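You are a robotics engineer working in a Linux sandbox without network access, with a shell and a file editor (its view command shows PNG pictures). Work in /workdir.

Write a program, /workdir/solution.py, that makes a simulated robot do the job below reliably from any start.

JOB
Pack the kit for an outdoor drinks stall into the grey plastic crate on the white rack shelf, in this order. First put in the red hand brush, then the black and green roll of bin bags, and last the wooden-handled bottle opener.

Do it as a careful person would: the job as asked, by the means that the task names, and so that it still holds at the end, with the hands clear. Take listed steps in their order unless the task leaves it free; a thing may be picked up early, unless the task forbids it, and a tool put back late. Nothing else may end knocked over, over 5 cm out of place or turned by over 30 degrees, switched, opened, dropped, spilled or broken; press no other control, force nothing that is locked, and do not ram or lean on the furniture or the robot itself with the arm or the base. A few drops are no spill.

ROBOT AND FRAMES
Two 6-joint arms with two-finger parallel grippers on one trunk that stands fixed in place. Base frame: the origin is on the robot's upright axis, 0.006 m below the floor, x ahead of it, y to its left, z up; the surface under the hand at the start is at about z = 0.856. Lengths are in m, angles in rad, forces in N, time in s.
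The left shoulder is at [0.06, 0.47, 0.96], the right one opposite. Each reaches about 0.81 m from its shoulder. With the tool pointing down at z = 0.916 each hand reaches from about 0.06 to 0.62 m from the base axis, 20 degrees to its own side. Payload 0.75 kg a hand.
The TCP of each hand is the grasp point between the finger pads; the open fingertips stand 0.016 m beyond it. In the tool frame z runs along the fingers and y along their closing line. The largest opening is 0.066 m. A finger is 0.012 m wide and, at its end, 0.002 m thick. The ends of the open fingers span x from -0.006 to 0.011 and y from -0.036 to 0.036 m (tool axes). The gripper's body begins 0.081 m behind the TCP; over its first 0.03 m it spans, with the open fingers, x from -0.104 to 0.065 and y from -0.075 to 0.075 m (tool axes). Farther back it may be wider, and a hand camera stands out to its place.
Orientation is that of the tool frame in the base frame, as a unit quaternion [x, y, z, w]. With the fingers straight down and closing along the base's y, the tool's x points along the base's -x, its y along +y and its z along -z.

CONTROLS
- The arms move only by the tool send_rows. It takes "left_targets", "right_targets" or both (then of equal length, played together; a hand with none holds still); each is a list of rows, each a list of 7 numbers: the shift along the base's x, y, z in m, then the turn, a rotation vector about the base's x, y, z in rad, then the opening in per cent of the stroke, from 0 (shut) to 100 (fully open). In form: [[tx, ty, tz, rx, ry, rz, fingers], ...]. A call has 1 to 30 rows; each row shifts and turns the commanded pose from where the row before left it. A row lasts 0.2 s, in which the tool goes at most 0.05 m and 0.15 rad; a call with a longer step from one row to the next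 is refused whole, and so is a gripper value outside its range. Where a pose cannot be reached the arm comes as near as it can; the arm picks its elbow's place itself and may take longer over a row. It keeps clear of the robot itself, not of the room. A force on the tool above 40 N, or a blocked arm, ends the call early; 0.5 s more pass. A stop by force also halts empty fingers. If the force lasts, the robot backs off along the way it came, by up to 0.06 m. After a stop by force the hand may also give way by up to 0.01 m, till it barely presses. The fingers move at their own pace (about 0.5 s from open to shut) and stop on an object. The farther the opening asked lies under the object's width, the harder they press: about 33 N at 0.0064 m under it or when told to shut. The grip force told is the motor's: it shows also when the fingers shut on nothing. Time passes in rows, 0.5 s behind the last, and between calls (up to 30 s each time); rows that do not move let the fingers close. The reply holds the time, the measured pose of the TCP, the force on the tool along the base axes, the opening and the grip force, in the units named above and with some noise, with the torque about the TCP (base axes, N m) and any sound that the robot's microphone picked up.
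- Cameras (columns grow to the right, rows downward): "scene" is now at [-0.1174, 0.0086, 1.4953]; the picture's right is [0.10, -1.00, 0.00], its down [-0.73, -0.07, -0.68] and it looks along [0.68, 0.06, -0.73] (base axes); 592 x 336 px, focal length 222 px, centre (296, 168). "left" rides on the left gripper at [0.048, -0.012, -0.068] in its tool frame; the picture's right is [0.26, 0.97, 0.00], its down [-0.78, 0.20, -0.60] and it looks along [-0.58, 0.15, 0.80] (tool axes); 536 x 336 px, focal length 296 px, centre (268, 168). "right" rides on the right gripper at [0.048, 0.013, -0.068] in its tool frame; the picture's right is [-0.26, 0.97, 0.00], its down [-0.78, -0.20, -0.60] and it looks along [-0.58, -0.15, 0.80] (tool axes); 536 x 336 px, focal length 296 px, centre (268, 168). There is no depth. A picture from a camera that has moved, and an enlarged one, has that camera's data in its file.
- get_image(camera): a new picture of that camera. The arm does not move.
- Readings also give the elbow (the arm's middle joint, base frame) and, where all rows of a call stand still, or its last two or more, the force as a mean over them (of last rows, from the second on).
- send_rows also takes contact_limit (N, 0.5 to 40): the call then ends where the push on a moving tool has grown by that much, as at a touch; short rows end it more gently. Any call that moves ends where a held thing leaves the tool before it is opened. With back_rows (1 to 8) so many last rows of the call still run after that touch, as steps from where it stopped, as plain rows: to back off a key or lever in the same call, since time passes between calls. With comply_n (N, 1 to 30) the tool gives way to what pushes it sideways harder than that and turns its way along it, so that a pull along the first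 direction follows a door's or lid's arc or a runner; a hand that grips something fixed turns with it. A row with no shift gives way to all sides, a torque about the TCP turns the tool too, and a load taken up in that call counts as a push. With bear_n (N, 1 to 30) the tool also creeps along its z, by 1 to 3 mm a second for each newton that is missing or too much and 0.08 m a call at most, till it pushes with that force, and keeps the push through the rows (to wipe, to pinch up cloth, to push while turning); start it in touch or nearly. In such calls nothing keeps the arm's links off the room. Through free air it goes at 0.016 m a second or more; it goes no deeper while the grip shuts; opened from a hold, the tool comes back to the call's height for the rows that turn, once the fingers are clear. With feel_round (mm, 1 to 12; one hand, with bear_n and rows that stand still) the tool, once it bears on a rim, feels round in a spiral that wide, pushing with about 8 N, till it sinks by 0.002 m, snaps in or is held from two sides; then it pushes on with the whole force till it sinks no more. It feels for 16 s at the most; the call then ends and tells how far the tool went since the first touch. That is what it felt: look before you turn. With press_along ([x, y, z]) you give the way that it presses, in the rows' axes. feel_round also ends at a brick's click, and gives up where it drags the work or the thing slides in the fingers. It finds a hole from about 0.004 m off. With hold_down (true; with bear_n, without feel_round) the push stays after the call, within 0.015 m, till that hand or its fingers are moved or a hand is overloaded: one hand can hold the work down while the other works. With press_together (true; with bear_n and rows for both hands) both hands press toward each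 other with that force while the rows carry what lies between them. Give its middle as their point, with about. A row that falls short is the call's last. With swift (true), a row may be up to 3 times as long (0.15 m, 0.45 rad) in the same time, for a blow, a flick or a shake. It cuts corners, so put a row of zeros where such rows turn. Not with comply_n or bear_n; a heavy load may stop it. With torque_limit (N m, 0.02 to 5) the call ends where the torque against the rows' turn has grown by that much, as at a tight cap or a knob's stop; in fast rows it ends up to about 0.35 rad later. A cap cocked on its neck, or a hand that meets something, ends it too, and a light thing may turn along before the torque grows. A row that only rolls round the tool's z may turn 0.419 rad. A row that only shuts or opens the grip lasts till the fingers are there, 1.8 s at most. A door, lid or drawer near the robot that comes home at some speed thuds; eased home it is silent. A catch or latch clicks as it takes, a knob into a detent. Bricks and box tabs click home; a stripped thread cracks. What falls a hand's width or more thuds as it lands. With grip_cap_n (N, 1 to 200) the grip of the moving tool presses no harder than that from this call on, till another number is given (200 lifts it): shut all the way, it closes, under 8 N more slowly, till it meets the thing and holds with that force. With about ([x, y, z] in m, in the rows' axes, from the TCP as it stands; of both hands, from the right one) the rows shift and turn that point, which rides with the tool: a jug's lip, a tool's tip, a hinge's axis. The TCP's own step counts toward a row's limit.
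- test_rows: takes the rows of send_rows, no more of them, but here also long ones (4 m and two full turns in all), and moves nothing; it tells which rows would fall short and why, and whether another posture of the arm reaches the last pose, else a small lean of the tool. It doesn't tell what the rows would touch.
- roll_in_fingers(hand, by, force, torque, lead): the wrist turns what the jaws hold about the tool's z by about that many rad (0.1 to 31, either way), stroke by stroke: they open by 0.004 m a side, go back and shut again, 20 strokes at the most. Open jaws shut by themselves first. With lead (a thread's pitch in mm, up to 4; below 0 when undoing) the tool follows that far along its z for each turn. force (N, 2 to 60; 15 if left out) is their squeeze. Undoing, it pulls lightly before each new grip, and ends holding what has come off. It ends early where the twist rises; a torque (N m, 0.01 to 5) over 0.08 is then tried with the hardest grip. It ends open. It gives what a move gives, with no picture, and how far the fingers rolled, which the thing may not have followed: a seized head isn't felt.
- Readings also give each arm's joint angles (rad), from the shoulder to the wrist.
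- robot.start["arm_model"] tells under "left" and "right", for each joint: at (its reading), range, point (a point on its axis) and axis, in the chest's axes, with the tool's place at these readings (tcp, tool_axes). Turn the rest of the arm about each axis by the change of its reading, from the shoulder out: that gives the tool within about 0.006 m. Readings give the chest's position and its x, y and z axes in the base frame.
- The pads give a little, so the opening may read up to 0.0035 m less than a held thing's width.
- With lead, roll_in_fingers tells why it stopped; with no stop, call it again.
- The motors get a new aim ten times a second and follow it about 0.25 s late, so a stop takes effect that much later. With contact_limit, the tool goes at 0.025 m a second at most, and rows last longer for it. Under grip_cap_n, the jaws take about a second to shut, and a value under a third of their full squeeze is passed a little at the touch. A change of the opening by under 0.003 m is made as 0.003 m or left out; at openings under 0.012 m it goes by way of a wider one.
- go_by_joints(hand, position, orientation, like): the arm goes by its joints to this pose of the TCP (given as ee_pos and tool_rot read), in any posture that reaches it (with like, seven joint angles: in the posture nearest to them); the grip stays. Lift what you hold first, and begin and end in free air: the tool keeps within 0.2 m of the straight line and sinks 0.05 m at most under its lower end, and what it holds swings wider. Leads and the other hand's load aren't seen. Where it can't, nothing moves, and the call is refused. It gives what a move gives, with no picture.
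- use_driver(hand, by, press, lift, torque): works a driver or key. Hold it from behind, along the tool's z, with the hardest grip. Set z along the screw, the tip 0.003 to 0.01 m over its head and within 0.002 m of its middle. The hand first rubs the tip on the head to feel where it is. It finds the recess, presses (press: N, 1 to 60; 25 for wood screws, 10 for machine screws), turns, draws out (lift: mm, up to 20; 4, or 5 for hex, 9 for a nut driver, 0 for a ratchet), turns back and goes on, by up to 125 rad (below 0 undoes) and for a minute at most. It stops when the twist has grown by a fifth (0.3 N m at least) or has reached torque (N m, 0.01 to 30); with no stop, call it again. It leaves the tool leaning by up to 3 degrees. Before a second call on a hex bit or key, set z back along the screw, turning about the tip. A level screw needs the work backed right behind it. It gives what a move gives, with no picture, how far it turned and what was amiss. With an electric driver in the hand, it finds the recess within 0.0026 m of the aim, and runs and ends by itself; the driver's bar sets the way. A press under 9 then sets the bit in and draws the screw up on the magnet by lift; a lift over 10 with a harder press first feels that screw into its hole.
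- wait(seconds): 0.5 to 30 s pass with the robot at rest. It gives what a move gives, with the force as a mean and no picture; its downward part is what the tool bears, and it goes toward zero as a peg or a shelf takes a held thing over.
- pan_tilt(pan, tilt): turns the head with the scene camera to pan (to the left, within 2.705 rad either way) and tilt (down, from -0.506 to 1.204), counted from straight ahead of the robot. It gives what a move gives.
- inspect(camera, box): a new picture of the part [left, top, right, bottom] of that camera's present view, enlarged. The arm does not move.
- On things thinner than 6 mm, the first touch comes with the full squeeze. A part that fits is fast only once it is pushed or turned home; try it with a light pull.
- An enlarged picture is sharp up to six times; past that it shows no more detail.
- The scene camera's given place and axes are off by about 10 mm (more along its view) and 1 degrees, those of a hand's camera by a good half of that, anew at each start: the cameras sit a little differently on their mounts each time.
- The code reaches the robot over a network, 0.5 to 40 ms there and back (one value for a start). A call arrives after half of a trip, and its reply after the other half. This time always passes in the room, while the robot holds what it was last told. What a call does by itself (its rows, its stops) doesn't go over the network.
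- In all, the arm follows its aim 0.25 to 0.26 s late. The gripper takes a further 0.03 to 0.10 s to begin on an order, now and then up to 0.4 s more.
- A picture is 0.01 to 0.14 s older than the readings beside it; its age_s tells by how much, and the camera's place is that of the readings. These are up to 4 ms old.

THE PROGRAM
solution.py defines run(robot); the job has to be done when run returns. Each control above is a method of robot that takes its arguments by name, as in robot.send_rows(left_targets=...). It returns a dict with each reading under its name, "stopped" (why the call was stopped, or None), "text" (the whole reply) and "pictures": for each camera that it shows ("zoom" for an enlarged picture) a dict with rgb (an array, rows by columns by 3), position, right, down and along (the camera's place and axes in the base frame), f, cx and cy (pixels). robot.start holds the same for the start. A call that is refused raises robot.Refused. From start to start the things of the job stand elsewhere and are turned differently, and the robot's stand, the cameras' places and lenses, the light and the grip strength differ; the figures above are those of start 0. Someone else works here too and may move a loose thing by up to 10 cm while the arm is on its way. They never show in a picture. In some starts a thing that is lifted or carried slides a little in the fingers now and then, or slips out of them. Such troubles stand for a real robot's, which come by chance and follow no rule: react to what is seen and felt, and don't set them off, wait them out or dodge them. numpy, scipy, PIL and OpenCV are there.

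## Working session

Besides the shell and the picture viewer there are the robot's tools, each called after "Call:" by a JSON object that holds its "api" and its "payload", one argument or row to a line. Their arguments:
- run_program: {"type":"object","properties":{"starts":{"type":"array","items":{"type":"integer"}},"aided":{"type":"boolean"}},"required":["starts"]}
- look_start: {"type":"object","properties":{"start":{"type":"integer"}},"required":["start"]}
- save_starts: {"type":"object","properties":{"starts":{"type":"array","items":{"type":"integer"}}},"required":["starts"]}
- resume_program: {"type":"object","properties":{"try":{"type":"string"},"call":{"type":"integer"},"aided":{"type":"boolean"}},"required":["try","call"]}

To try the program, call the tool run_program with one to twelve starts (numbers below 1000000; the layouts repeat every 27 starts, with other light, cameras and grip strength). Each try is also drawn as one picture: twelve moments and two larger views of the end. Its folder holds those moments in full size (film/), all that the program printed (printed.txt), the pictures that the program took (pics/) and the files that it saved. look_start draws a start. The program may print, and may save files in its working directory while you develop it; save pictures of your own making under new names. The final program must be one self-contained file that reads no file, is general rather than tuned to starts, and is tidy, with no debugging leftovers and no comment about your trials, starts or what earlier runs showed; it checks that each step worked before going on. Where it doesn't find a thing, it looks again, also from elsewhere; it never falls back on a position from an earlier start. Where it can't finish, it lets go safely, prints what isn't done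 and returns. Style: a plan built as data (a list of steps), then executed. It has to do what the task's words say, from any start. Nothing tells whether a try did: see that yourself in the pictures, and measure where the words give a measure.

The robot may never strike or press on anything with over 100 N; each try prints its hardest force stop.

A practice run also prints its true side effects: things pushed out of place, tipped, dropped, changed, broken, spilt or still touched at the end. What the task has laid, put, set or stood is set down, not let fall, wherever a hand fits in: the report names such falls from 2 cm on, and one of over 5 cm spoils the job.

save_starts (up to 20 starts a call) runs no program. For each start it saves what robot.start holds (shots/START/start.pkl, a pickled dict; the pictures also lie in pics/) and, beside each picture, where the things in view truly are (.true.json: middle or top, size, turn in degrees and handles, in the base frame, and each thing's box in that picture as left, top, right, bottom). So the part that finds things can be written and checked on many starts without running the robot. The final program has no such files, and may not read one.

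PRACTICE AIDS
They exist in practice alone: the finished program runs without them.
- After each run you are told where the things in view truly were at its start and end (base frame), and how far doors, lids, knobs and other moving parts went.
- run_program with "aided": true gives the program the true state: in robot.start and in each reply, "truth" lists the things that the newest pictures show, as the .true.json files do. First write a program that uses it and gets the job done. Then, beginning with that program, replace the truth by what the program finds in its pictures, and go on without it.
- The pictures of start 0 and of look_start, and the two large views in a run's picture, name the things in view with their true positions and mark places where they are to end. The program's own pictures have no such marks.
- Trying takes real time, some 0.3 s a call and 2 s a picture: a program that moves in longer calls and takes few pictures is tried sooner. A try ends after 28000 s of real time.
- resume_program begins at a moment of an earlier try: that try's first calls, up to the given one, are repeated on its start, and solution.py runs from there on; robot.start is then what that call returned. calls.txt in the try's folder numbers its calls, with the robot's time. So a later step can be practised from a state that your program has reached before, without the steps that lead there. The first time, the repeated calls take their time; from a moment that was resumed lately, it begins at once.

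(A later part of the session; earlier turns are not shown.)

```bash
cd /workdir && cat parts/00_head.py parts/10_crate.py
```

```text
"""Pack the hand brush, the roll of bin bags and the bottle opener into the crate.

The head camera finds the crate and the things; the hand cameras centre each grip.
A thing that the picking arm cannot bring into the crate is first set down on the
shelf where the other arm can take it.  Lengths are in m, angles in rad.
"""
import functools
import itertools
from dataclasses import dataclass, replace

import cv2
import numpy as np
from scipy.ndimage import map_coordinates
from scipy.optimize import least_squares, minimize
from scipy.spatial.transform import Rotation


class Trouble(Exception):
    """A step did not work."""


# ---------------------------------------------------------------- geometry

X, Y, Z = np.eye(3)


def turn(rotvec):
    """Rotation matrices for rotation vectors of any leading shape."""
    rotvec = np.asarray(rotvec, float)
    flat = Rotation.from_rotvec(rotvec.reshape(-1, 3)).as_matrix()
    return flat.reshape(rotvec.shape + (3,))


def about(axis, angle):
    return turn(np.asarray(angle, float)[..., None] * axis)


def turn_between(start, end):
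    return Rotation.from_matrix(end @ np.swapaxes(start, -1, -2)).as_rotvec()


def norm(vectors):
    return np.linalg.norm(vectors, axis=-1)


def unit(vectors):
    return vectors / np.maximum(norm(vectors), 1e-9)[..., None]


def wrap(angle, period=2 * np.pi):
    return (angle + period / 2) % period - period / 2


def grid(*axes):
    """All combinations of the given values, one per row."""
    return np.stack(np.meshgrid(*axes, indexing="ij"), -1).reshape(-1, len(axes)).astype(float)


def span(half, step):
    """Values from -half to half that include zero."""
    count = int(round(half / step))
    return np.arange(-count, count + 1) * step


def placed(points, pose):
    """Points of an upright thing in the base frame; a pose is [x, y, z, yaw]."""
    pose = np.asarray(pose, float)
    return points @ np.swapaxes(about(Z, pose[..., 3]), -1, -2) + pose[..., None, :3]


def local(points, pose):
    return (points - pose[:3]) @ about(Z, pose[3])


def along_lines(lines, step):
    """Evenly spaced points on line segments, and the direction at each."""
    points, directions = [], []
    for a, b in np.asarray(lines, float):
        count = max(1, int(round(norm(b - a) / step)))
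        points += [a + (b - a) * (i + 0.5) / count for i in range(count)]
        directions += [unit(b - a)] * count
    return np.array(points), np.array(directions)


# ---------------------------------------------------------------- pictures

@dataclass
class View:
    """A picture with its camera; the columns of axes are right, down and along."""
    rgb: np.ndarray
    position: np.ndarray
    axes: np.ndarray
    f: float
    centre: np.ndarray

    @classmethod
    def of(cls, picture):
        axes = np.stack([picture["right"], picture["down"], picture["along"]], 1)
        return cls(np.asarray(picture["rgb"], np.uint8), np.array(picture["position"], float),
                   Rotation.from_matrix(axes).as_matrix(), picture["f"],
                   np.array([picture["cx"], picture["cy"]]) - 0.5)

    @property
    def size(self):
        return np.array(self.rgb.shape[1::-1])

    def mounted(self, offset):
        """The view with the camera shifted and turned in its own axes."""
        return replace(self, position=self.position + self.axes @ offset[:3],
                       axes=self.axes @ turn(offset[3:]))

    def project(self, points):
        seen = (points - self.position) @ self.axes
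        return self.centre + self.f * seen[..., :2] / np.maximum(seen[..., 2:], 0.005)

    def rays(self, pixels):
        return unit((pixels - self.centre) / self.f @ self.axes[:, :2].T + self.axes[:, 2])

    def on_plane(self, pixels, height):
        rays = self.rays(pixels)
        return self.position + rays * (height - self.position[2]) / np.minimum(rays[..., 2:], -0.05)

    def shows(self, pixels, border=0):
        return ((pixels >= border) & (pixels <= self.size - 1 - border)).all(-1)

    def edges(self, points, directions):
        """Pixels of edge points, and the normal of the edge at each."""
        pixels = self.project(points)
        tangent = unit(self.project(points + 0.001 * directions) - pixels)
        return pixels, tangent[..., ::-1] * [1, -1]


def sample(image, pixels):
    """Nearest values of an image; zero outside it."""
    padded = np.pad(image, [(1, 1), (1, 1)] + [(0, 0)] * (image.ndim - 2))
    column = np.clip(pixels[..., 0] + 1.5, 0, image.shape[1] + 1).astype(np.int32)
    row = np.clip(pixels[..., 1] + 1.5, 0, image.shape[0] + 1).astype(np.int32)
    return padded[row, column]


def blur(image, sigma):
    return cv2.GaussianBlur(image.astype(np.float32), (0, 0), sigma)


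def edge_field(rgb, sigma=0.9):
    """Edge strength (0 to 1) times cosine and sine of twice the gradient's angle."""
    level = blur(np.log(rgb.mean(2) + 10), sigma)
    gy, gx = np.gradient(level)
    power = gx * gx + gy * gy
    floor = max(0.012 ** 2, 8 * np.percentile(power, 30))
    return np.dstack([gx * gx - gy * gy, 2 * gx * gy]) / (power + floor)[..., None]


def doubled(normals):
    nx, ny = normals[..., 0], normals[..., 1]
    return np.stack([nx * nx - ny * ny, 2 * nx * ny], -1)


def edge_support(field, pixels, normals):
    return (sample(field, pixels) * doubled(normals)).sum(-1)


def nearest_edges(level, pixels, normals, reach):
    """The strongest step of an image near each pixel along its normal, and its size."""
    offsets = span(reach, 0.25)

    def values(shift):
        at = pixels[:, None] + (offsets + shift)[None, :, None] * normals[:, None]
        return map_coordinates(level, [at[..., 1], at[..., 0]], order=1, mode="nearest")

    step = np.abs(values(0.75) - values(-0.75))
    best = step.argmax(1)
    strength = step.max(1) * (best > 0) * (best < len(offsets) - 1)
    return pixels + offsets[best, None] * normals, strength


# ---------------------------------------------------------------- finding the crate

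CRATE_OUTER = np.array([0.2, 0.15])
CRATE_INNER = np.array([0.188, 0.138])
CRATE_HEIGHT = 0.17
CRATE_FLOOR = 0.012


def crate_lines():
    """The crate's edges: those of its frame, and those of its slots and holes."""
    frame, holes = [], []

    def rectangle(middle, u, v, ends=True):
        holes.extend((middle + s * u - v, middle + s * u + v) for s in (-1, 1))
        if ends:
            holes.extend((middle + s * v - u, middle + s * v + u) for s in (-1, 1))

    columns = (np.arange(8) - 3.5) * 0.04255, (np.arange(5) - 2) * 0.048
    for (i, j), side in itertools.product(((0, 1), (1, 0)), (-1, 1)):
        run, out = np.eye(3)[i], side * np.eye(3)[j]
        half, outer, inner = (CRATE_OUTER[i] - 0.02) * run, CRATE_OUTER[j], CRATE_INNER[j]
        for offset, z in ((outer - 0.0007, CRATE_HEIGHT), (inner + 0.002, CRATE_HEIGHT), (outer, 0.146), (outer, 0.013)):
            frame.append((offset * out + z * Z - half, offset * out + z * Z + half))
        wall = (inner + 0.0027) * out
        rows = (0.056, 0.108) if i == 0 else (0.056,)
        for column, slot, z in itertools.product(columns[i], (-0.011, 0, 0.011), rows):
            rectangle(wall + (column + slot) * run + z * Z, 0.0033 * run, 0.0205 * Z, slot == 0)
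        if i == 1:
            rectangle(wall + 0.124 * Z, 0.045 * run, 0.015 * Z)
    for x, y in grid(*columns):
        rectangle(np.array([x, y, CRATE_FLOOR]), 0.0125 * X, 0.0125 * Y)
    return frame, holes


def crate_model(frame_step, hole_step):
    parts = [along_lines(lines, step) for lines, step in zip(crate_lines(), (frame_step, hole_step))]
    return [np.concatenate(both) for both in zip(*parts)]


CRATE_POINTS, CRATE_DIRECTIONS = crate_model(0.008, 0.02)


def crate_hull(pose, margin):
    """Points that fill the crate's outer shape."""
    half = CRATE_OUTER + margin
    return placed(grid(*np.linspace([*-half, 0], [*half, CRATE_HEIGHT + margin], 9).T), pose)


def crate_visible(view, pose):
    """Indices of the crate's edge points that its own walls do not hide."""
    eye, points = local(view.position, pose), CRATE_POINTS
    rise = (CRATE_HEIGHT - points[:, 2:]) / (eye[2] - points[:, 2:])
    through_top = (np.abs(points + (eye - points) * rise)[:, :2] < CRATE_INNER).all(1)
    inside = (np.abs(points[:, :2]) < CRATE_INNER + 0.003).all(1)
    facing = ((np.abs(points[:, :2]) >= CRATE_INNER)
              & (eye[:2] * np.sign(points[:, :2]) > CRATE_OUTER + 0.2)).any(1)
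    return np.flatnonzero((through_top & inside) | facing | (points[:, 2] > CRATE_HEIGHT - 0.005))


def crate_edges(view, poses, chosen):
    poses = np.asarray(poses)
    return view.edges(placed(CRATE_POINTS[chosen], poses),
                      placed(CRATE_DIRECTIONS[chosen], poses * [0, 0, 0, 1]))


def best_crate_pose(view, field, poses, count):
    chosen = crate_visible(view, poses.mean(0))
    chosen = np.random.default_rng(0).permutation(chosen)[:count]
    support = edge_support(field, *crate_edges(view, poses, chosen)).mean(-1)
    return support.max(), poses[support.argmax()]


def search_crate(view, middle, reach, yaws):
    """The crate's pose within reach of a point on the shelf, and its edge support."""
    field = edge_field(view.rgb)
    pixels_per_m = view.f / norm(middle - view.position)
    coarse, medium = blur(field, 0.006 * pixels_per_m), blur(field, 0.002 * pixels_per_m)
    places = grid(span(reach, 0.012), span(reach, 0.012), [0], [0])
    found = [best_crate_pose(view, coarse, places + [*middle, yaw], 250) for yaw in yaws]
    sight = (middle - view.position) / (middle - view.position)[2]
    near = grid(span(0.032, 0.004), span(0.016, 0.004), span(0.018, 0.009), span(0.03, 0.015))
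    fine = grid(span(0.004, 0.002), span(0.012, 0.002), span(0.006, 0.003), span(0.014, 0.007))
    refined = []
    for _, pose in sorted(found, key=lambda item: -item[0])[:4]:
        for steps, edges, count in ((near, medium, 500), (fine, field, 800)):
            along_sight = steps[:, 2:3] * [*sight[:2], 0, 0]
            support, pose = best_crate_pose(view, edges, pose + steps + along_sight, count)
        refined.append((support, pose))
    return max(refined, key=lambda item: item[0])


def settle_crate(view, pose):
    """The best pose close to the given one on the same shelf, and its edge support."""
    field = edge_field(view.rgb)
    for reach, step, edges in ((0.021, 0.003, blur(field, 1.0)), (0.004, 0.001, field)):
        poses = pose + grid(span(reach, step), span(reach, step), [0], span(2.5 * reach, 4 * step))
        support, pose = best_crate_pose(view, edges, poses, 800)
    return support, pose


def crate_support(view, pose):
    pixels, normals = crate_edges(view, pose, crate_visible(view, pose))
    return edge_support(edge_field(view.rgb), pixels, normals).sum() / max(view.shows(pixels).sum(), 0.5 * len(pixels))


def fit_crate(views, pose):
    """Fit the crate's pose and the head camera's mount to the edges in several views."""
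    chosen = [crate_visible(view, pose) for view in views]
    levels = [blur(np.log(view.rgb.mean(2) + 10), 0.8) for view in views]
    spread = np.array([0.05, 0.05, 0.03, 0.1, 0.01, 0.01, 0.02, 0.02, 0.02, 0.02])

    def edges(x):
        return [crate_edges(view.mounted(x[4:]), pose + x[:4], some) for view, some in zip(views, chosen)]

    def aligned(view, level, pixels, normals):
        field, middle, best = edge_field(view.rgb), pixels.mean(0), (-np.inf, None)
        shifts = grid(*[span(0.045 * view.f, 1.0)] * 2)
        for angle, scale in grid(span(0.012, 0.012), 1 + span(0.024, 0.012)):
            turned = middle + scale * (pixels - middle) @ about(Z, angle)[:2, :2]
            support = edge_support(field, turned[::3] + shifts[:, None], normals[::3]).mean(1)
            best = max(best, (support.max(), turned + shifts[support.argmax()]), key=lambda item: item[0])
        return best[1], view.shows(pixels, 4) * 0.3

    def snapped(view, level, pixels, normals):
        goal, strength = nearest_edges(level, pixels, normals, max(1.5, 0.003 * view.f))
        return goal, view.shows(pixels, 4) * strength / (strength + 0.05)

    def misfit(x, goals):
        off = [((pixels - goal) * normals).sum(1) * weight
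               for (pixels, normals), (goal, weight) in zip(edges(x), goals)]
        return np.concatenate(off + [x / spread])

    x = np.zeros(10)
    for match in ([aligned] + [snapped] * 4) * 2 + [snapped] * 2:
        goals = [match(view, level, *seen) for view, level, seen in zip(views, levels, edges(x))]
        x = least_squares(misfit, x, args=(goals,), x_scale=spread, loss="soft_l1", f_scale=0.5, max_nfev=6).x
    return pose + x[:4], x[4:]
```

```bash
cd /workdir && cat parts/20_things.py parts/30_find.py parts/35_rack.py parts/40_arm.py
```

```text
# ---------------------------------------------------------------- the things

def tube(*sections):
    """Corners of a convex, rounded bar through sections of x, half width, bottom and top."""
    angles = np.radians(np.arange(15, 360, 30))
    across, up = (np.sign(wave) * np.abs(wave) ** 0.7 for wave in (np.cos(angles), np.sin(angles)))
    return np.concatenate([np.column_stack([np.full(len(up), x), half * across, low + (high - low) * (1 + up) / 2])
                           for x, half, low, high in sections])


@dataclass(frozen=True, eq=False)
class Looks:
    """How a thing is known in a picture.

    The convex parts of its body have its main colour, and those of its trim tell its ends apart.
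    An area of least_mark in its most telling colour shows from any side.
    """
    body: tuple
    colour: str
    mark: str
    least_mark: float
    trim: tuple = ()
    trim_colour: str = "wire"
    size_spread: float = 0.015

    @property
    def middle(self):
        corners = np.concatenate(self.body)
        return (corners.min(0) + corners.max(0)) / 2


@dataclass(frozen=True, eq=False)
class Kind:
    """A thing in one way of lying; x runs along it and z up from what it rests on."""
    name: str
    size: tuple
    looks: Looks
    grip_points: tuple
    grip_width: float
    max_pitch: float
    max_lean: float
    rolls: bool = False
    laid: tuple = ()


BRUSH_LOOKS = Looks(
    body=(tube((-0.14, 0.007, 0.062, 0.078), (-0.12, 0.011, 0.058, 0.08), (0.002, 0.0105, 0.053, 0.075)),
          tube((-0.018, 0.017, 0.046, 0.068), (0.104, 0.017, 0.046, 0.069), (0.138, 0.013, 0.049, 0.068))),
    colour="red", mark="red", least_mark=2.5e-4,
    trim=(tube((-0.012, 0.017, 0.0, 0.046), (0.139, 0.016, 0.0, 0.046)),), trim_colour="straw")
ROLL_LOOKS = Looks(
    body=(tube((-0.094, 0.023, 0.02, 0.031), (-0.06, 0.0255, 0.0, 0.052),
               (0.06, 0.0255, 0.0, 0.052), (0.094, 0.023, 0.02, 0.031)),),
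    colour="black", mark="print", least_mark=1.5e-5)
OPENER_LOOKS = Looks(
    body=(tube((-0.068, 0.01, 0.0, 0.014), (0.016, 0.01, 0.0, 0.014)),),
    colour="wood", mark="wood", least_mark=2e-4, size_spread=0.05,
    trim=(tube((0.02, 0.01, 0.004, 0.009), (0.05, 0.021, 0.004, 0.009), (0.068, 0.02, 0.004, 0.009)),))


def rolled_brush(quarters, grip_point):
    """The brush on its side or back, where it is taken by the handle."""
    size = (0.284, 0.078, 0.036) if quarters % 2 else (0.284, 0.036, 0.078)
    body, trim = (tuple((part - 0.039 * Z) @ about(X, quarters * np.pi / 2).T + size[2] / 2 * Z for part in parts)
                  for parts in (BRUSH_LOOKS.body, BRUSH_LOOKS.trim))
    return Kind("hand brush", size, replace(BRUSH_LOOKS, body=body, trim=trim), (grip_point,),
                grip_width=0.022, max_pitch=0.7, max_lean=0.15)


BRUSH = Kind("hand brush", (0.284, 0.036, 0.078), BRUSH_LOOKS, ((0.03, 0, 0.055), (0.05, 0, 0.055)),
             grip_width=0.034, max_pitch=0.7, max_lean=0.45,
             laid=tuple(rolled_brush(side, (-0.04, -0.027 * side, 0.02)) for side in (1, -1)))
ROLL = Kind("roll of bin bags", (0.19, 0.05, 0.053), ROLL_LOOKS, ((0, 0, 0.029),),
            grip_width=0.05, max_pitch=0.875, max_lean=1.05, rolls=True)
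OPENER = Kind("bottle opener", (0.14, 0.044, 0.014), OPENER_LOOKS, ((-0.015, 0, 0.017), (-0.04, 0, 0.017)),
              grip_width=0.021, max_pitch=0.7, max_lean=0.15)
WAYS_OF_LYING = {BRUSH.name: (BRUSH, *BRUSH.laid, rolled_brush(2, (-0.04, 0, 0.017))),
                 ROLL.name: (ROLL,), OPENER.name: (OPENER,)}


@dataclass
class Thing:
    kind: Kind
    pose: np.ndarray
    scale: float = 1.0

    @property
    def middle(self):
        """The middle of its coloured body."""
        return placed(self.kind.looks.middle[None], self.pose)[0]


# ---------------------------------------------------------------- finding the things

def ramp(values, low, high):
    return np.clip((values - low) / (high - low), 0, 1)


def morph(image, operation, size):
    size = 2 * int(size / 2) + 1
    shape = cv2.MORPH_ELLIPSE if size < 20 else cv2.MORPH_RECT
    return cv2.morphologyEx(image.astype(np.float32), operation, cv2.getStructuringElement(shape, (size, size)))


def silhouette(view, parts):
    """A mask of convex parts as the view shows them."""
    mask = np.zeros(view.rgb.shape[:2], np.uint8)
    for part in parts:
        corners = view.project(part[(part - view.position) @ view.axes[:, 2] > 0.01])
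        if len(corners):
            cv2.fillConvexPoly(mask, cv2.convexHull(np.int32(16 * corners.clip(-1900, 1900))), 1, shift=4)
    return mask


class Clues:
    """How well each pixel of a view fits the things' colours, from 0 to 1."""

    def __init__(self, view, distance, obstacles=()):
        self.view, self.pixels_per_m = view, view.f / distance
        self.hidden = silhouette(view, obstacles) > 0
        logs = np.log(blur(view.rgb, 0.7) + 8)
        palest = logs.min(2) * (view.rgb.max(2) < 250)
        red, green, blue = np.moveaxis(logs - np.median(logs[palest >= np.percentile(palest, 70)], 0), -1, 0)
        warm, yellow, per_cm = red - green, green - blue, 0.01 * self.pixels_per_m
        shade = blur(morph(green, cv2.MORPH_CLOSE, 9 * per_cm), per_cm).clip(max=0.1) - green
        dark = ramp(shade, 0.5, 0.95) * ramp(warm, 0.3, 0.15) * ~self.hidden
        lemon = ramp(yellow - warm, 0.45, 0.65)
        printed = np.maximum(ramp(-warm, 0.12, 0.28) * ramp(yellow, -0.05, 0.08), lemon)
        wood = (ramp(warm + 0.5 * yellow, 0.16, 0.36) * ramp(warm, 0.08, 0.2) * ramp(warm, 0.8, 0.65)
                * ramp(yellow, 0, 0.15) * (1 - lemon))
        detail = blur(np.abs(green - blur(green, 0.15 * per_cm + 0.7)), 0.2 * per_cm)
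        busy = ramp(detail - np.percentile(detail, 20), 0.01, 0.05)
        straw = busy * ramp(blur(yellow, 0.15 * per_cm), 0.08, 0.22) * ramp(warm, 0.6, 0.4)
        self.maps = {"red": ramp(warm - yellow.clip(0, 0.2), 0.15, 0.45), "straw": straw, "print": printed, "wire": busy,
                     "wood": morph(wood, cv2.MORPH_OPEN, 0.6 * per_cm),
                     "black": morph(np.maximum(dark, printed), cv2.MORPH_CLOSE, 1.6 * per_cm)}
        self.gains = {}

    def gain(self, colour):
        """What each pixel earns a silhouette that covers it; edges of the colour count most."""
        if colour not in self.gains:
            known, clue = ~self.hidden | (self.maps[colour] > 0.5), self.maps[colour]
            sigma = 0.005 * self.pixels_per_m
            surround = blur(clue * known, sigma) / (blur(known, sigma) + 1e-3)
            self.gains[colour] = np.where(known, 0.5 * (clue - 0.5) + clue - surround, -0.02).astype(np.float32)
        return self.gains[colour]

    def mask(self, thing, parts):
        return silhouette(self.view, [placed(part * thing.scale, thing.pose) for part in parts])

    def earned(self, colour, mask):
        """The gain under a mask, in square centimetres."""
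        return cv2.mean(self.gain(colour), mask)[0] * cv2.countNonZero(mask) / (0.01 * self.pixels_per_m) ** 2

    def score(self, thing):
        """How much of the picture a thing explains with its body and its trim."""
        looks = thing.kind.looks
        body = self.mask(thing, looks.body)
        return (self.earned(looks.colour, body) + self.earned(looks.trim_colour, self.mask(thing, looks.trim) * (1 - body))
                - 0.15 * ((thing.scale - 1) / looks.size_spread) ** 2)

    def contrast(self, thing):
        """How much better the thing's silhouette fits its colour than the pixels around it do."""
        clue, inside = self.maps[thing.kind.looks.colour], self.mask(thing, thing.kind.looks.body) > 0
        known = ~self.hidden | (clue > 0.5)
        around = (morph(inside, cv2.MORPH_DILATE, 0.03 * self.pixels_per_m) > inside) & known
        return (clue[inside].sum() / max((known & inside).sum(), 0.65 * inside.sum(), 1)
                - clue[around].sum() / max(around.sum(), 1))

    def marked_share(self, thing):
        """How much of the thing's silhouette has its most telling colour."""
        return cv2.mean(self.maps[thing.kind.looks.mark], self.mask(thing, thing.kind.looks.body))[0]

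    def fitted(self, thing, spread):
        """The thing moved to fit the view, within a spread along, across, up, round and in size."""
        frame, spread = about(Z, thing.pose[3]), np.array(spread)
        steps = np.minimum(spread, [0.004, 0.003, 0.004, 0.006 / thing.kind.size[0], 0.03])

        def changed(x):
            return Thing(thing.kind, thing.pose + [*frame @ x[:3], x[3]], thing.scale + x[4])

        def loss(x):
            return (0.15 * np.sum((x / (spread + 1e-9)) ** 2)
                    - self.earned(thing.kind.looks.colour, self.mask(changed(x), thing.kind.looks.body)))

        sight = (thing.pose[:3] - self.view.position) @ frame
        moves = np.diag(steps)
        moves[2, :2] = steps[2] * sight[:2] / sight[2]
        x, least = np.zeros(5), loss(np.zeros(5))
        for size in (3, 1, 0.4, 0.15):
            for _ in range(12):
                before = least
                for move in size * np.concatenate([moves[steps > 0], -moves[steps > 0]]):
                    least, x = min((least, x), (loss(x + move), x + move), key=lambda pair: pair[0])
                if least == before:
                    break
        return changed(x)

    def bars(self, kind, shelf, middle, reach, count):
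        """Middles and directions of the bars near a point that look most like the thing's body."""
        step, half = 0.004, np.ptp(np.concatenate(kind.looks.body), axis=0)[:2] / 2
        xs, ys = middle[0] + span(reach, step), middle[1] + span(reach, step)
        points = grid(xs, ys, [shelf + kind.looks.middle[2]]).reshape(len(xs), len(ys), 3)
        clue = blur(self.maps[kind.looks.colour], 0.4 * step * self.pixels_per_m)
        top = sample(clue, self.view.project(points))
        cells = span(half[0] + 0.02, step)
        yaws, scores = np.radians(np.arange(0, 180, 6)), []
        for yaw in yaws:
            x, y, _ = (grid(cells, cells, [0]) @ about(Z, yaw)).T
            distance = box_distance(x, y, half).reshape(len(cells), -1)
            inside, around = distance < 0, (distance > 0.003) & (distance < 0.018)
            scores.append(cv2.filter2D(top, -1, inside / inside.sum() - around / around.sum(),
                                       borderType=cv2.BORDER_CONSTANT))
        best, turned, found = np.max(scores, 0), yaws[np.argmax(scores, 0)], []
        while len(found) < count and best.max() > 0.15:
            cell = np.unravel_index(best.argmax(), best.shape)
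            found.append((points[cell], turned[cell]))
            best[norm(points - points[cell]) < half[0]] = 0
        return found

    def thing_at(self, expected, shelf, point, yaw):
        """The way of lying and the pose that best explain a bar seen towards a point."""
        guesses = [in_line(kind, self.view.position, point, shelf, direction)
                   for kind in WAYS_OF_LYING[expected.name] for direction in (yaw, yaw + np.pi)]
        return max((self.fitted(guess, (0.05, 0.05, 0, 0.5, expected.looks.size_spread)) for guess in guesses),
                   key=lambda thing: self.score(thing) + 6 * (thing.kind is expected))


def in_line(kind, eye, point, shelf, yaw):
    """A thing on the shelf whose body lies on the line of sight to a point."""
    middle = about(Z, yaw) @ kind.looks.middle
    return Thing(kind, np.append(eye + (point - eye) * (shelf + middle[2] - eye[2]) / (point - eye)[2] - middle, yaw))


# ---------------------------------------------------------------- finding the rack and the fingers

FRONT_FACE = 0.04
SEAM_DEPTH = 0.265
POST_DEPTH = 0.282
SHELF_DEPTH = 0.66
FREE_DEPTH, FREE_WIDTH = 0.5, 0.91
# Rounded boxes in the rack's frame (x, y, half sizes, rounding, height): post, side frame, curtain, cans, bottles.
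FIXTURES = ((0.0, 0.0, (0.06, 0.06), 0.06, 2.0), (0.2, 0.0, (0.2, 0.035), 0.0, 2.0), (-0.03, 0.14, (0.1, 0.05), 0.03, 2.0),
            (0.12, -1.16, (0.09, 0.2), 0.033, 0.17), (0.3, -1.1, (0.15, 0.195), 0.036, 0.28))


def find_edge(view, crate):
    """The shelf's front edge as its inward normal and its distance from the robot.

    The edge has the front face's lower rim before it and a plain stretch up to a seam behind it.
    """
    level, field = blur(np.log(view.rgb.min(2) + 10.0), 0.7), blur(edge_field(view.rgb), 0.6)
    step, best = 0.002, (0.5, None)
    distances = np.arange(0.08, 0.8, step)
    edges = np.flatnonzero((distances > 0.15) & (distances < min(crate[0] - 0.14, 0.5)))
    slope = (distances[edges] - view.position[0]) / (view.position[2] - crate[2] + FRONT_FACE)
    rims, seams = edges - np.round(FRONT_FACE * slope / step).astype(int), edges + round(SEAM_DEPTH / step)
    for frame in about(Z, span(0.25, 0.005)):
        lines = grid(distances, np.linspace(-0.55, 0.2, 75), [crate[2]]).reshape(len(distances), -1, 3) @ frame.T
        pixels, normals = view.edges(lines, frame[:, 1])
        support, bright = edge_support(field, pixels, normals).mean(1), sample(level, pixels)
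        groove = ramp(np.minimum(np.roll(bright, 6, 0), np.roll(bright, -6, 0)) - bright, 0.03, 0.12).mean(1)
        plain = np.abs(bright[edges + 5] - bright[edges + 35]) < 0.25
        score = (support[rims[:, None] + np.arange(-1, 2)].mean(1) + 1.5 * groove[seams[:, None] + np.arange(-4, 5)].max(1)
                 + 0.5 * (plain * ramp(bright[edges + 5] - bright[rims - 4], 0, 0.3)).mean(1)
                 - support[edges[:, None] + np.arange(8, 70)].max(1))
        best = max(best, (score.max(), [*frame[:2, 0], distances[edges[score.argmax()]]]), key=lambda item: item[0])
    if best[1] is None:
        raise Trouble("the shelf's front edge is not to be seen")
    return np.array(best[1])


def find_post(view, shelf, edge):
    """The rack's left post, found by the strip of red packets that hangs on it."""
    inward = np.array([*edge[:2], 0])
    feet = (edge[2] + POST_DEPTH) * inward + np.arange(0.1, 0.65, 0.004)[:, None] * np.cross(Z, inward)
    strip = feet[:, None] - 0.025 * inward + (shelf + np.arange(-0.1, 0.12, 0.005))[:, None] * Z
    redness = sample(Clues(view, 0.8).maps["red"], view.project(strip)).mean(1)
    redness = np.convolve(redness, np.ones(27) / 27, "same")
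    if redness.max() < 0.2:
        raise Trouble("the rack's post is not to be seen")
    return feet[redness.argmax(), :2]


def rack_pose(post, shelf, edge):
    """The rack's frame: it stands at the post, with x pointing into the shelf."""
    return np.array([*post, shelf, np.arctan2(edge[1], edge[0])])


FINGER_CORNERS = np.array([
    [[0.0247, -0.0307], [0.0061, 0.0221], [-0.0053, 0.0223], [-0.0093, -0.024],
     [0.0112, -0.03], [0.002, -0.0008], [-0.0022, -0.03], [0.0195, -0.03]],
    [[0.021, -0.0253], [0.0067, 0.0191], [-0.0035, 0.0191], [-0.0121, -0.0198],
     [0.0091, -0.03], [0.0017, -0.0012], [-0.0053, -0.03], [0.0181, -0.03]]])
FINGER_EDGES = np.array([[0, 1], [1, 2], [2, 3], [4, 5], [5, 6], [7, 1]])


def finger_corners(hand):
    """The open fingers in the tool frame: four corners of the outline, three of the window and one of the ridge."""
    return np.insert(FINGER_CORNERS, 1, [[-0.034], [0.034]] if hand == "left" else [[0.034], [-0.034]], 2)


def finger_shapes(hand, position, rotation):
    """Convex parts that cover the open fingers in the hand's picture."""
    tips = finger_corners(hand)[:, :4]
    roots = tips[:, [0, 3]] + 0.7 * (tips[:, [0, 3]] - tips[:, [1, 2]])
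    return position + np.concatenate([tips, roots, roots * [1, 2, 1]], 1) @ rotation.T


def hand_camera_offset(hand, view, field, position, rotation):
    """The shift of the hand's camera, in its own axes, that puts the fingers on the edges of its pictures."""
    lines = (position + finger_corners(hand) @ rotation.T)[:, FINGER_EDGES].reshape(-1, 2, 3)
    (points, directions), spread = along_lines(lines, 0.004), np.array([0.005, 0.005, 0.01])

    def merit(shifts, sigma):
        seen = points - ((shifts * spread) @ view.axes.T)[..., None, :]
        facing = ramp(np.abs((seen - view.position) @ rotation[:, 1]), 0, 0.035)
        support = edge_support(blur(field, sigma), *view.edges(seen, directions))
        return (support * facing).mean(-1) * (1 - 0.01 * norm(shifts) ** 2)

    sideways = grid(span(3, 0.2), span(3, 0.2), [0])
    rough = np.array([depth * Z + sideways[merit(depth * Z + sideways, 2).argmax()] for depth in span(3.5, 0.25)])
    fine = (rough[:, None] + grid(*[span(0.16, 0.08)] * 3)).reshape(-1, 3)
    return np.concatenate([fine[merit(fine, 0.8).argmax()] * spread, np.zeros(3)])


# ---------------------------------------------------------------- the arms' reach and shape

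SHOULDER = {"left": np.array([0.06, 0.47, 0.96]), "right": np.array([0.06, -0.47, 0.96])}
OTHER = {"left": "right", "right": "left"}
PARK = {"left": np.array([0.22, 0.39, 1.15]), "right": np.array([0.22, -0.48, 1.15])}
DOWN = np.diag([-1.0, 1.0, -1.0])
UPPER_ARM, FOREARM, WRIST_TO_TCP = 0.306, 0.3, 0.2
MAX_STRETCH, MAX_BEND, MAX_ROLL = 0.582, 2.13, 2.9
STROKE, TIP = 0.066, 0.016
HAND_CAMERA = np.array([0.048, 0, -0.068])


def posture(hand, position, rotation):
    """Elbow and wrist, the arm's stretch, and the bend and roll of the wrist joints."""
    wrist = position - WRIST_TO_TCP * rotation[..., 2]
    line = wrist - SHOULDER[hand]
    stretch, hinge = norm(line), unit(np.cross(Z, line))
    cosine = np.clip((UPPER_ARM ** 2 + stretch ** 2 - FOREARM ** 2) / (2 * UPPER_ARM * stretch), -1, 1)
    elbow = SHOULDER[hand] + UPPER_ARM * (cosine[..., None] * unit(line) + np.sqrt(
        1 - cosine ** 2)[..., None] * np.cross(unit(line), hinge))
    forearm = unit(wrist - elbow)
    bend = np.arccos(np.clip((forearm * rotation[..., 2]).sum(-1), -1, 1))
    axis = np.cross(forearm, rotation[..., 2])
    roll = np.arctan2((axis * rotation[..., 0]).sum(-1), (axis * rotation[..., 1]).sum(-1))
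    return elbow, wrist, stretch, bend, roll


def within_reach(hand, position, rotation, max_roll=MAX_ROLL):
    _, _, stretch, bend, roll = posture(hand, position, rotation)
    return ((stretch <= MAX_STRETCH) & (stretch > 0.2) & (bend <= MAX_BEND) & (bend > 0.25)
            & (np.abs(roll) <= max_roll))


def eased(hand, positions, rotations):
    """The rotations, leaned away from the shoulder just as far as the arm needs."""
    def fine(at, frames):
        _, _, stretch, bend, _ = posture(hand, at, frames)
        return (stretch <= MAX_STRETCH) & (bend <= MAX_BEND)

    strained, result = ~fine(positions, rotations), rotations.copy()
    if strained.any():
        positions, rotations = positions[strained], rotations[strained]
        axis = unit(np.cross(rotations[:, :, 2], positions - SHOULDER[hand]))
        lean = np.full(len(positions), 1.28)
        for step in 0.64 / 2 ** np.arange(7):
            lean -= step * fine(positions, about(axis, lean - step) @ rotations)
        result[strained] = about(axis, lean) @ rotations
    return result


def chain(start, end, count):
    return np.linspace(start, end, count)


def hand_spheres(width):
    """The gripper at an opening, as rows of x, y, z and radius in the tool frame."""
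    parts = [chain([0, 0, -0.11, 0.032], [0, 0, -0.21, 0.036], 5),
             chain([-0.04, 0, -0.12, 0.02], [-0.085, 0, -0.108, 0.032], 3),
             [[0.05, 0, -0.073, 0.021]]]
    for side in (-1, 1):
        inner = side * width / 2
        parts.append(chain([side * 0.014, -0.064, -0.086, 0.016], [side * 0.014, 0.064, -0.086, 0.016], 7))
        for x in (-1, 1):
            parts.append(chain([x * 0.004, inner + side * 0.001, 0.013, 0.003],
                               [x * 0.018, inner + side * 0.014, -0.052, 0.014], 5))
    return np.concatenate(parts)


def thing_spheres(kind):
    length, width, height = kind.size
    radius = min(width, height) / 2
    ys = sorted({radius - width / 2, width / 2 - radius})
    zs = [radius] if height < 2.5 * radius else [radius, height - radius]
    points = grid(chain(radius * 0.8 - length / 2, length / 2 - radius * 0.8, int(length / 0.022)), ys, zs)
    return np.column_stack([points, np.full(len(points), radius)])


def moved(spheres, positions, rotations):
    """Centres of spheres that ride on frames at the given poses."""
    return positions[..., None, :] + spheres[..., :3] @ np.swapaxes(rotations, -1, -2)


def arm_spheres(hand, positions, rotations, spheres):
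    """Centres and radii of the tool's spheres and of the forearm."""
    elbow, wrist = posture(hand, positions, rotations)[:2]
    share = np.array([0.12, 0.24, 0.38, 0.55, 0.75, 1.0])[:, None]
    forearm = wrist[..., None, :] + share * (elbow - wrist)[..., None, :]
    return (np.concatenate([moved(spheres, positions, rotations), forearm], -2),
            np.concatenate([spheres[:, 3], 0.034 + 0.02 * share[:, 0] ** 2]))


def box_distance(x, y, half, rounding=0.0):
    dx, dy = np.abs(x) - half[0] + rounding, np.abs(y) - half[1] + rounding
    return joined(dx, dy) - rounding


def joined(a, b):
    """Signed distance to a solid from the distances along two square directions."""
    return np.sqrt(np.maximum(a, 0) ** 2 + np.maximum(b, 0) ** 2) + np.minimum(np.maximum(a, b), 0)


def thing_distance(points, thing):
    x, y, z = np.moveaxis(local(points, thing.pose), -1, 0)
    length, width, height = thing.kind.size
    rounding = 0.3 * min(width, height)
    return joined(box_distance(x, y, (length / 2, width / 2)) + rounding, z - height + rounding) - rounding


class Room:
    """What is known of the shelf and of everything on it."""

    def __init__(self, crate, rack, things=()):
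        self.crate, self.rack = crate, rack
        self.things = dict(things)

    @property
    def shelf(self):
        return self.crate[2]

    def in_crate(self, point):
        return bool((np.abs(local(point[:3], self.crate)[:2]) < CRATE_INNER).all())

    def move_crate(self, pose):
        """Take a new pose for the crate and what lies in it; how far it has moved."""
        pose = np.array([*pose[:2], self.shelf, self.crate[3] + wrap(pose[3] - self.crate[3], np.pi)])
        for thing in self.things.values():
            if self.in_crate(thing.pose):
                thing.pose = np.array([*placed(local(thing.pose[None, :3], self.crate), pose)[0],
                                       thing.pose[3] + pose[3] - self.crate[3]])
        shift, self.crate = pose[:3] - self.crate[:3], pose
        return shift

    def behind_edge(self, points):
        return local(points[..., :3], self.rack)[..., 0] + POST_DEPTH

    def crate_distance(self, points):
        x, y, z = np.moveaxis(local(points, self.crate), -1, 0)
        ring = np.maximum(box_distance(x, y, CRATE_OUTER, 0.015), -box_distance(x, y, CRATE_INNER, 0.05))
        return joined(ring, z - CRATE_HEIGHT)

    def rack_distance(self, points):
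        x, y, z = np.moveaxis(local(points, self.rack).astype(np.float32), -1, 0)
        return np.min([joined(box_distance(x - x0, y - y0, half, rounding), z - height)
                       for x0, y0, half, rounding, height in FIXTURES], 0)

    def gap(self, centres, radii, ignore=None):
        """The least distance of each set of spheres from the crate, the rack and the things."""
        distance = np.minimum(self.crate_distance(centres), self.rack_distance(centres))
        for name, thing in self.things.items():
            if name != ignore:
                distance = np.minimum(distance, thing_distance(centres, thing))
        return (distance - radii).min(-1)
```

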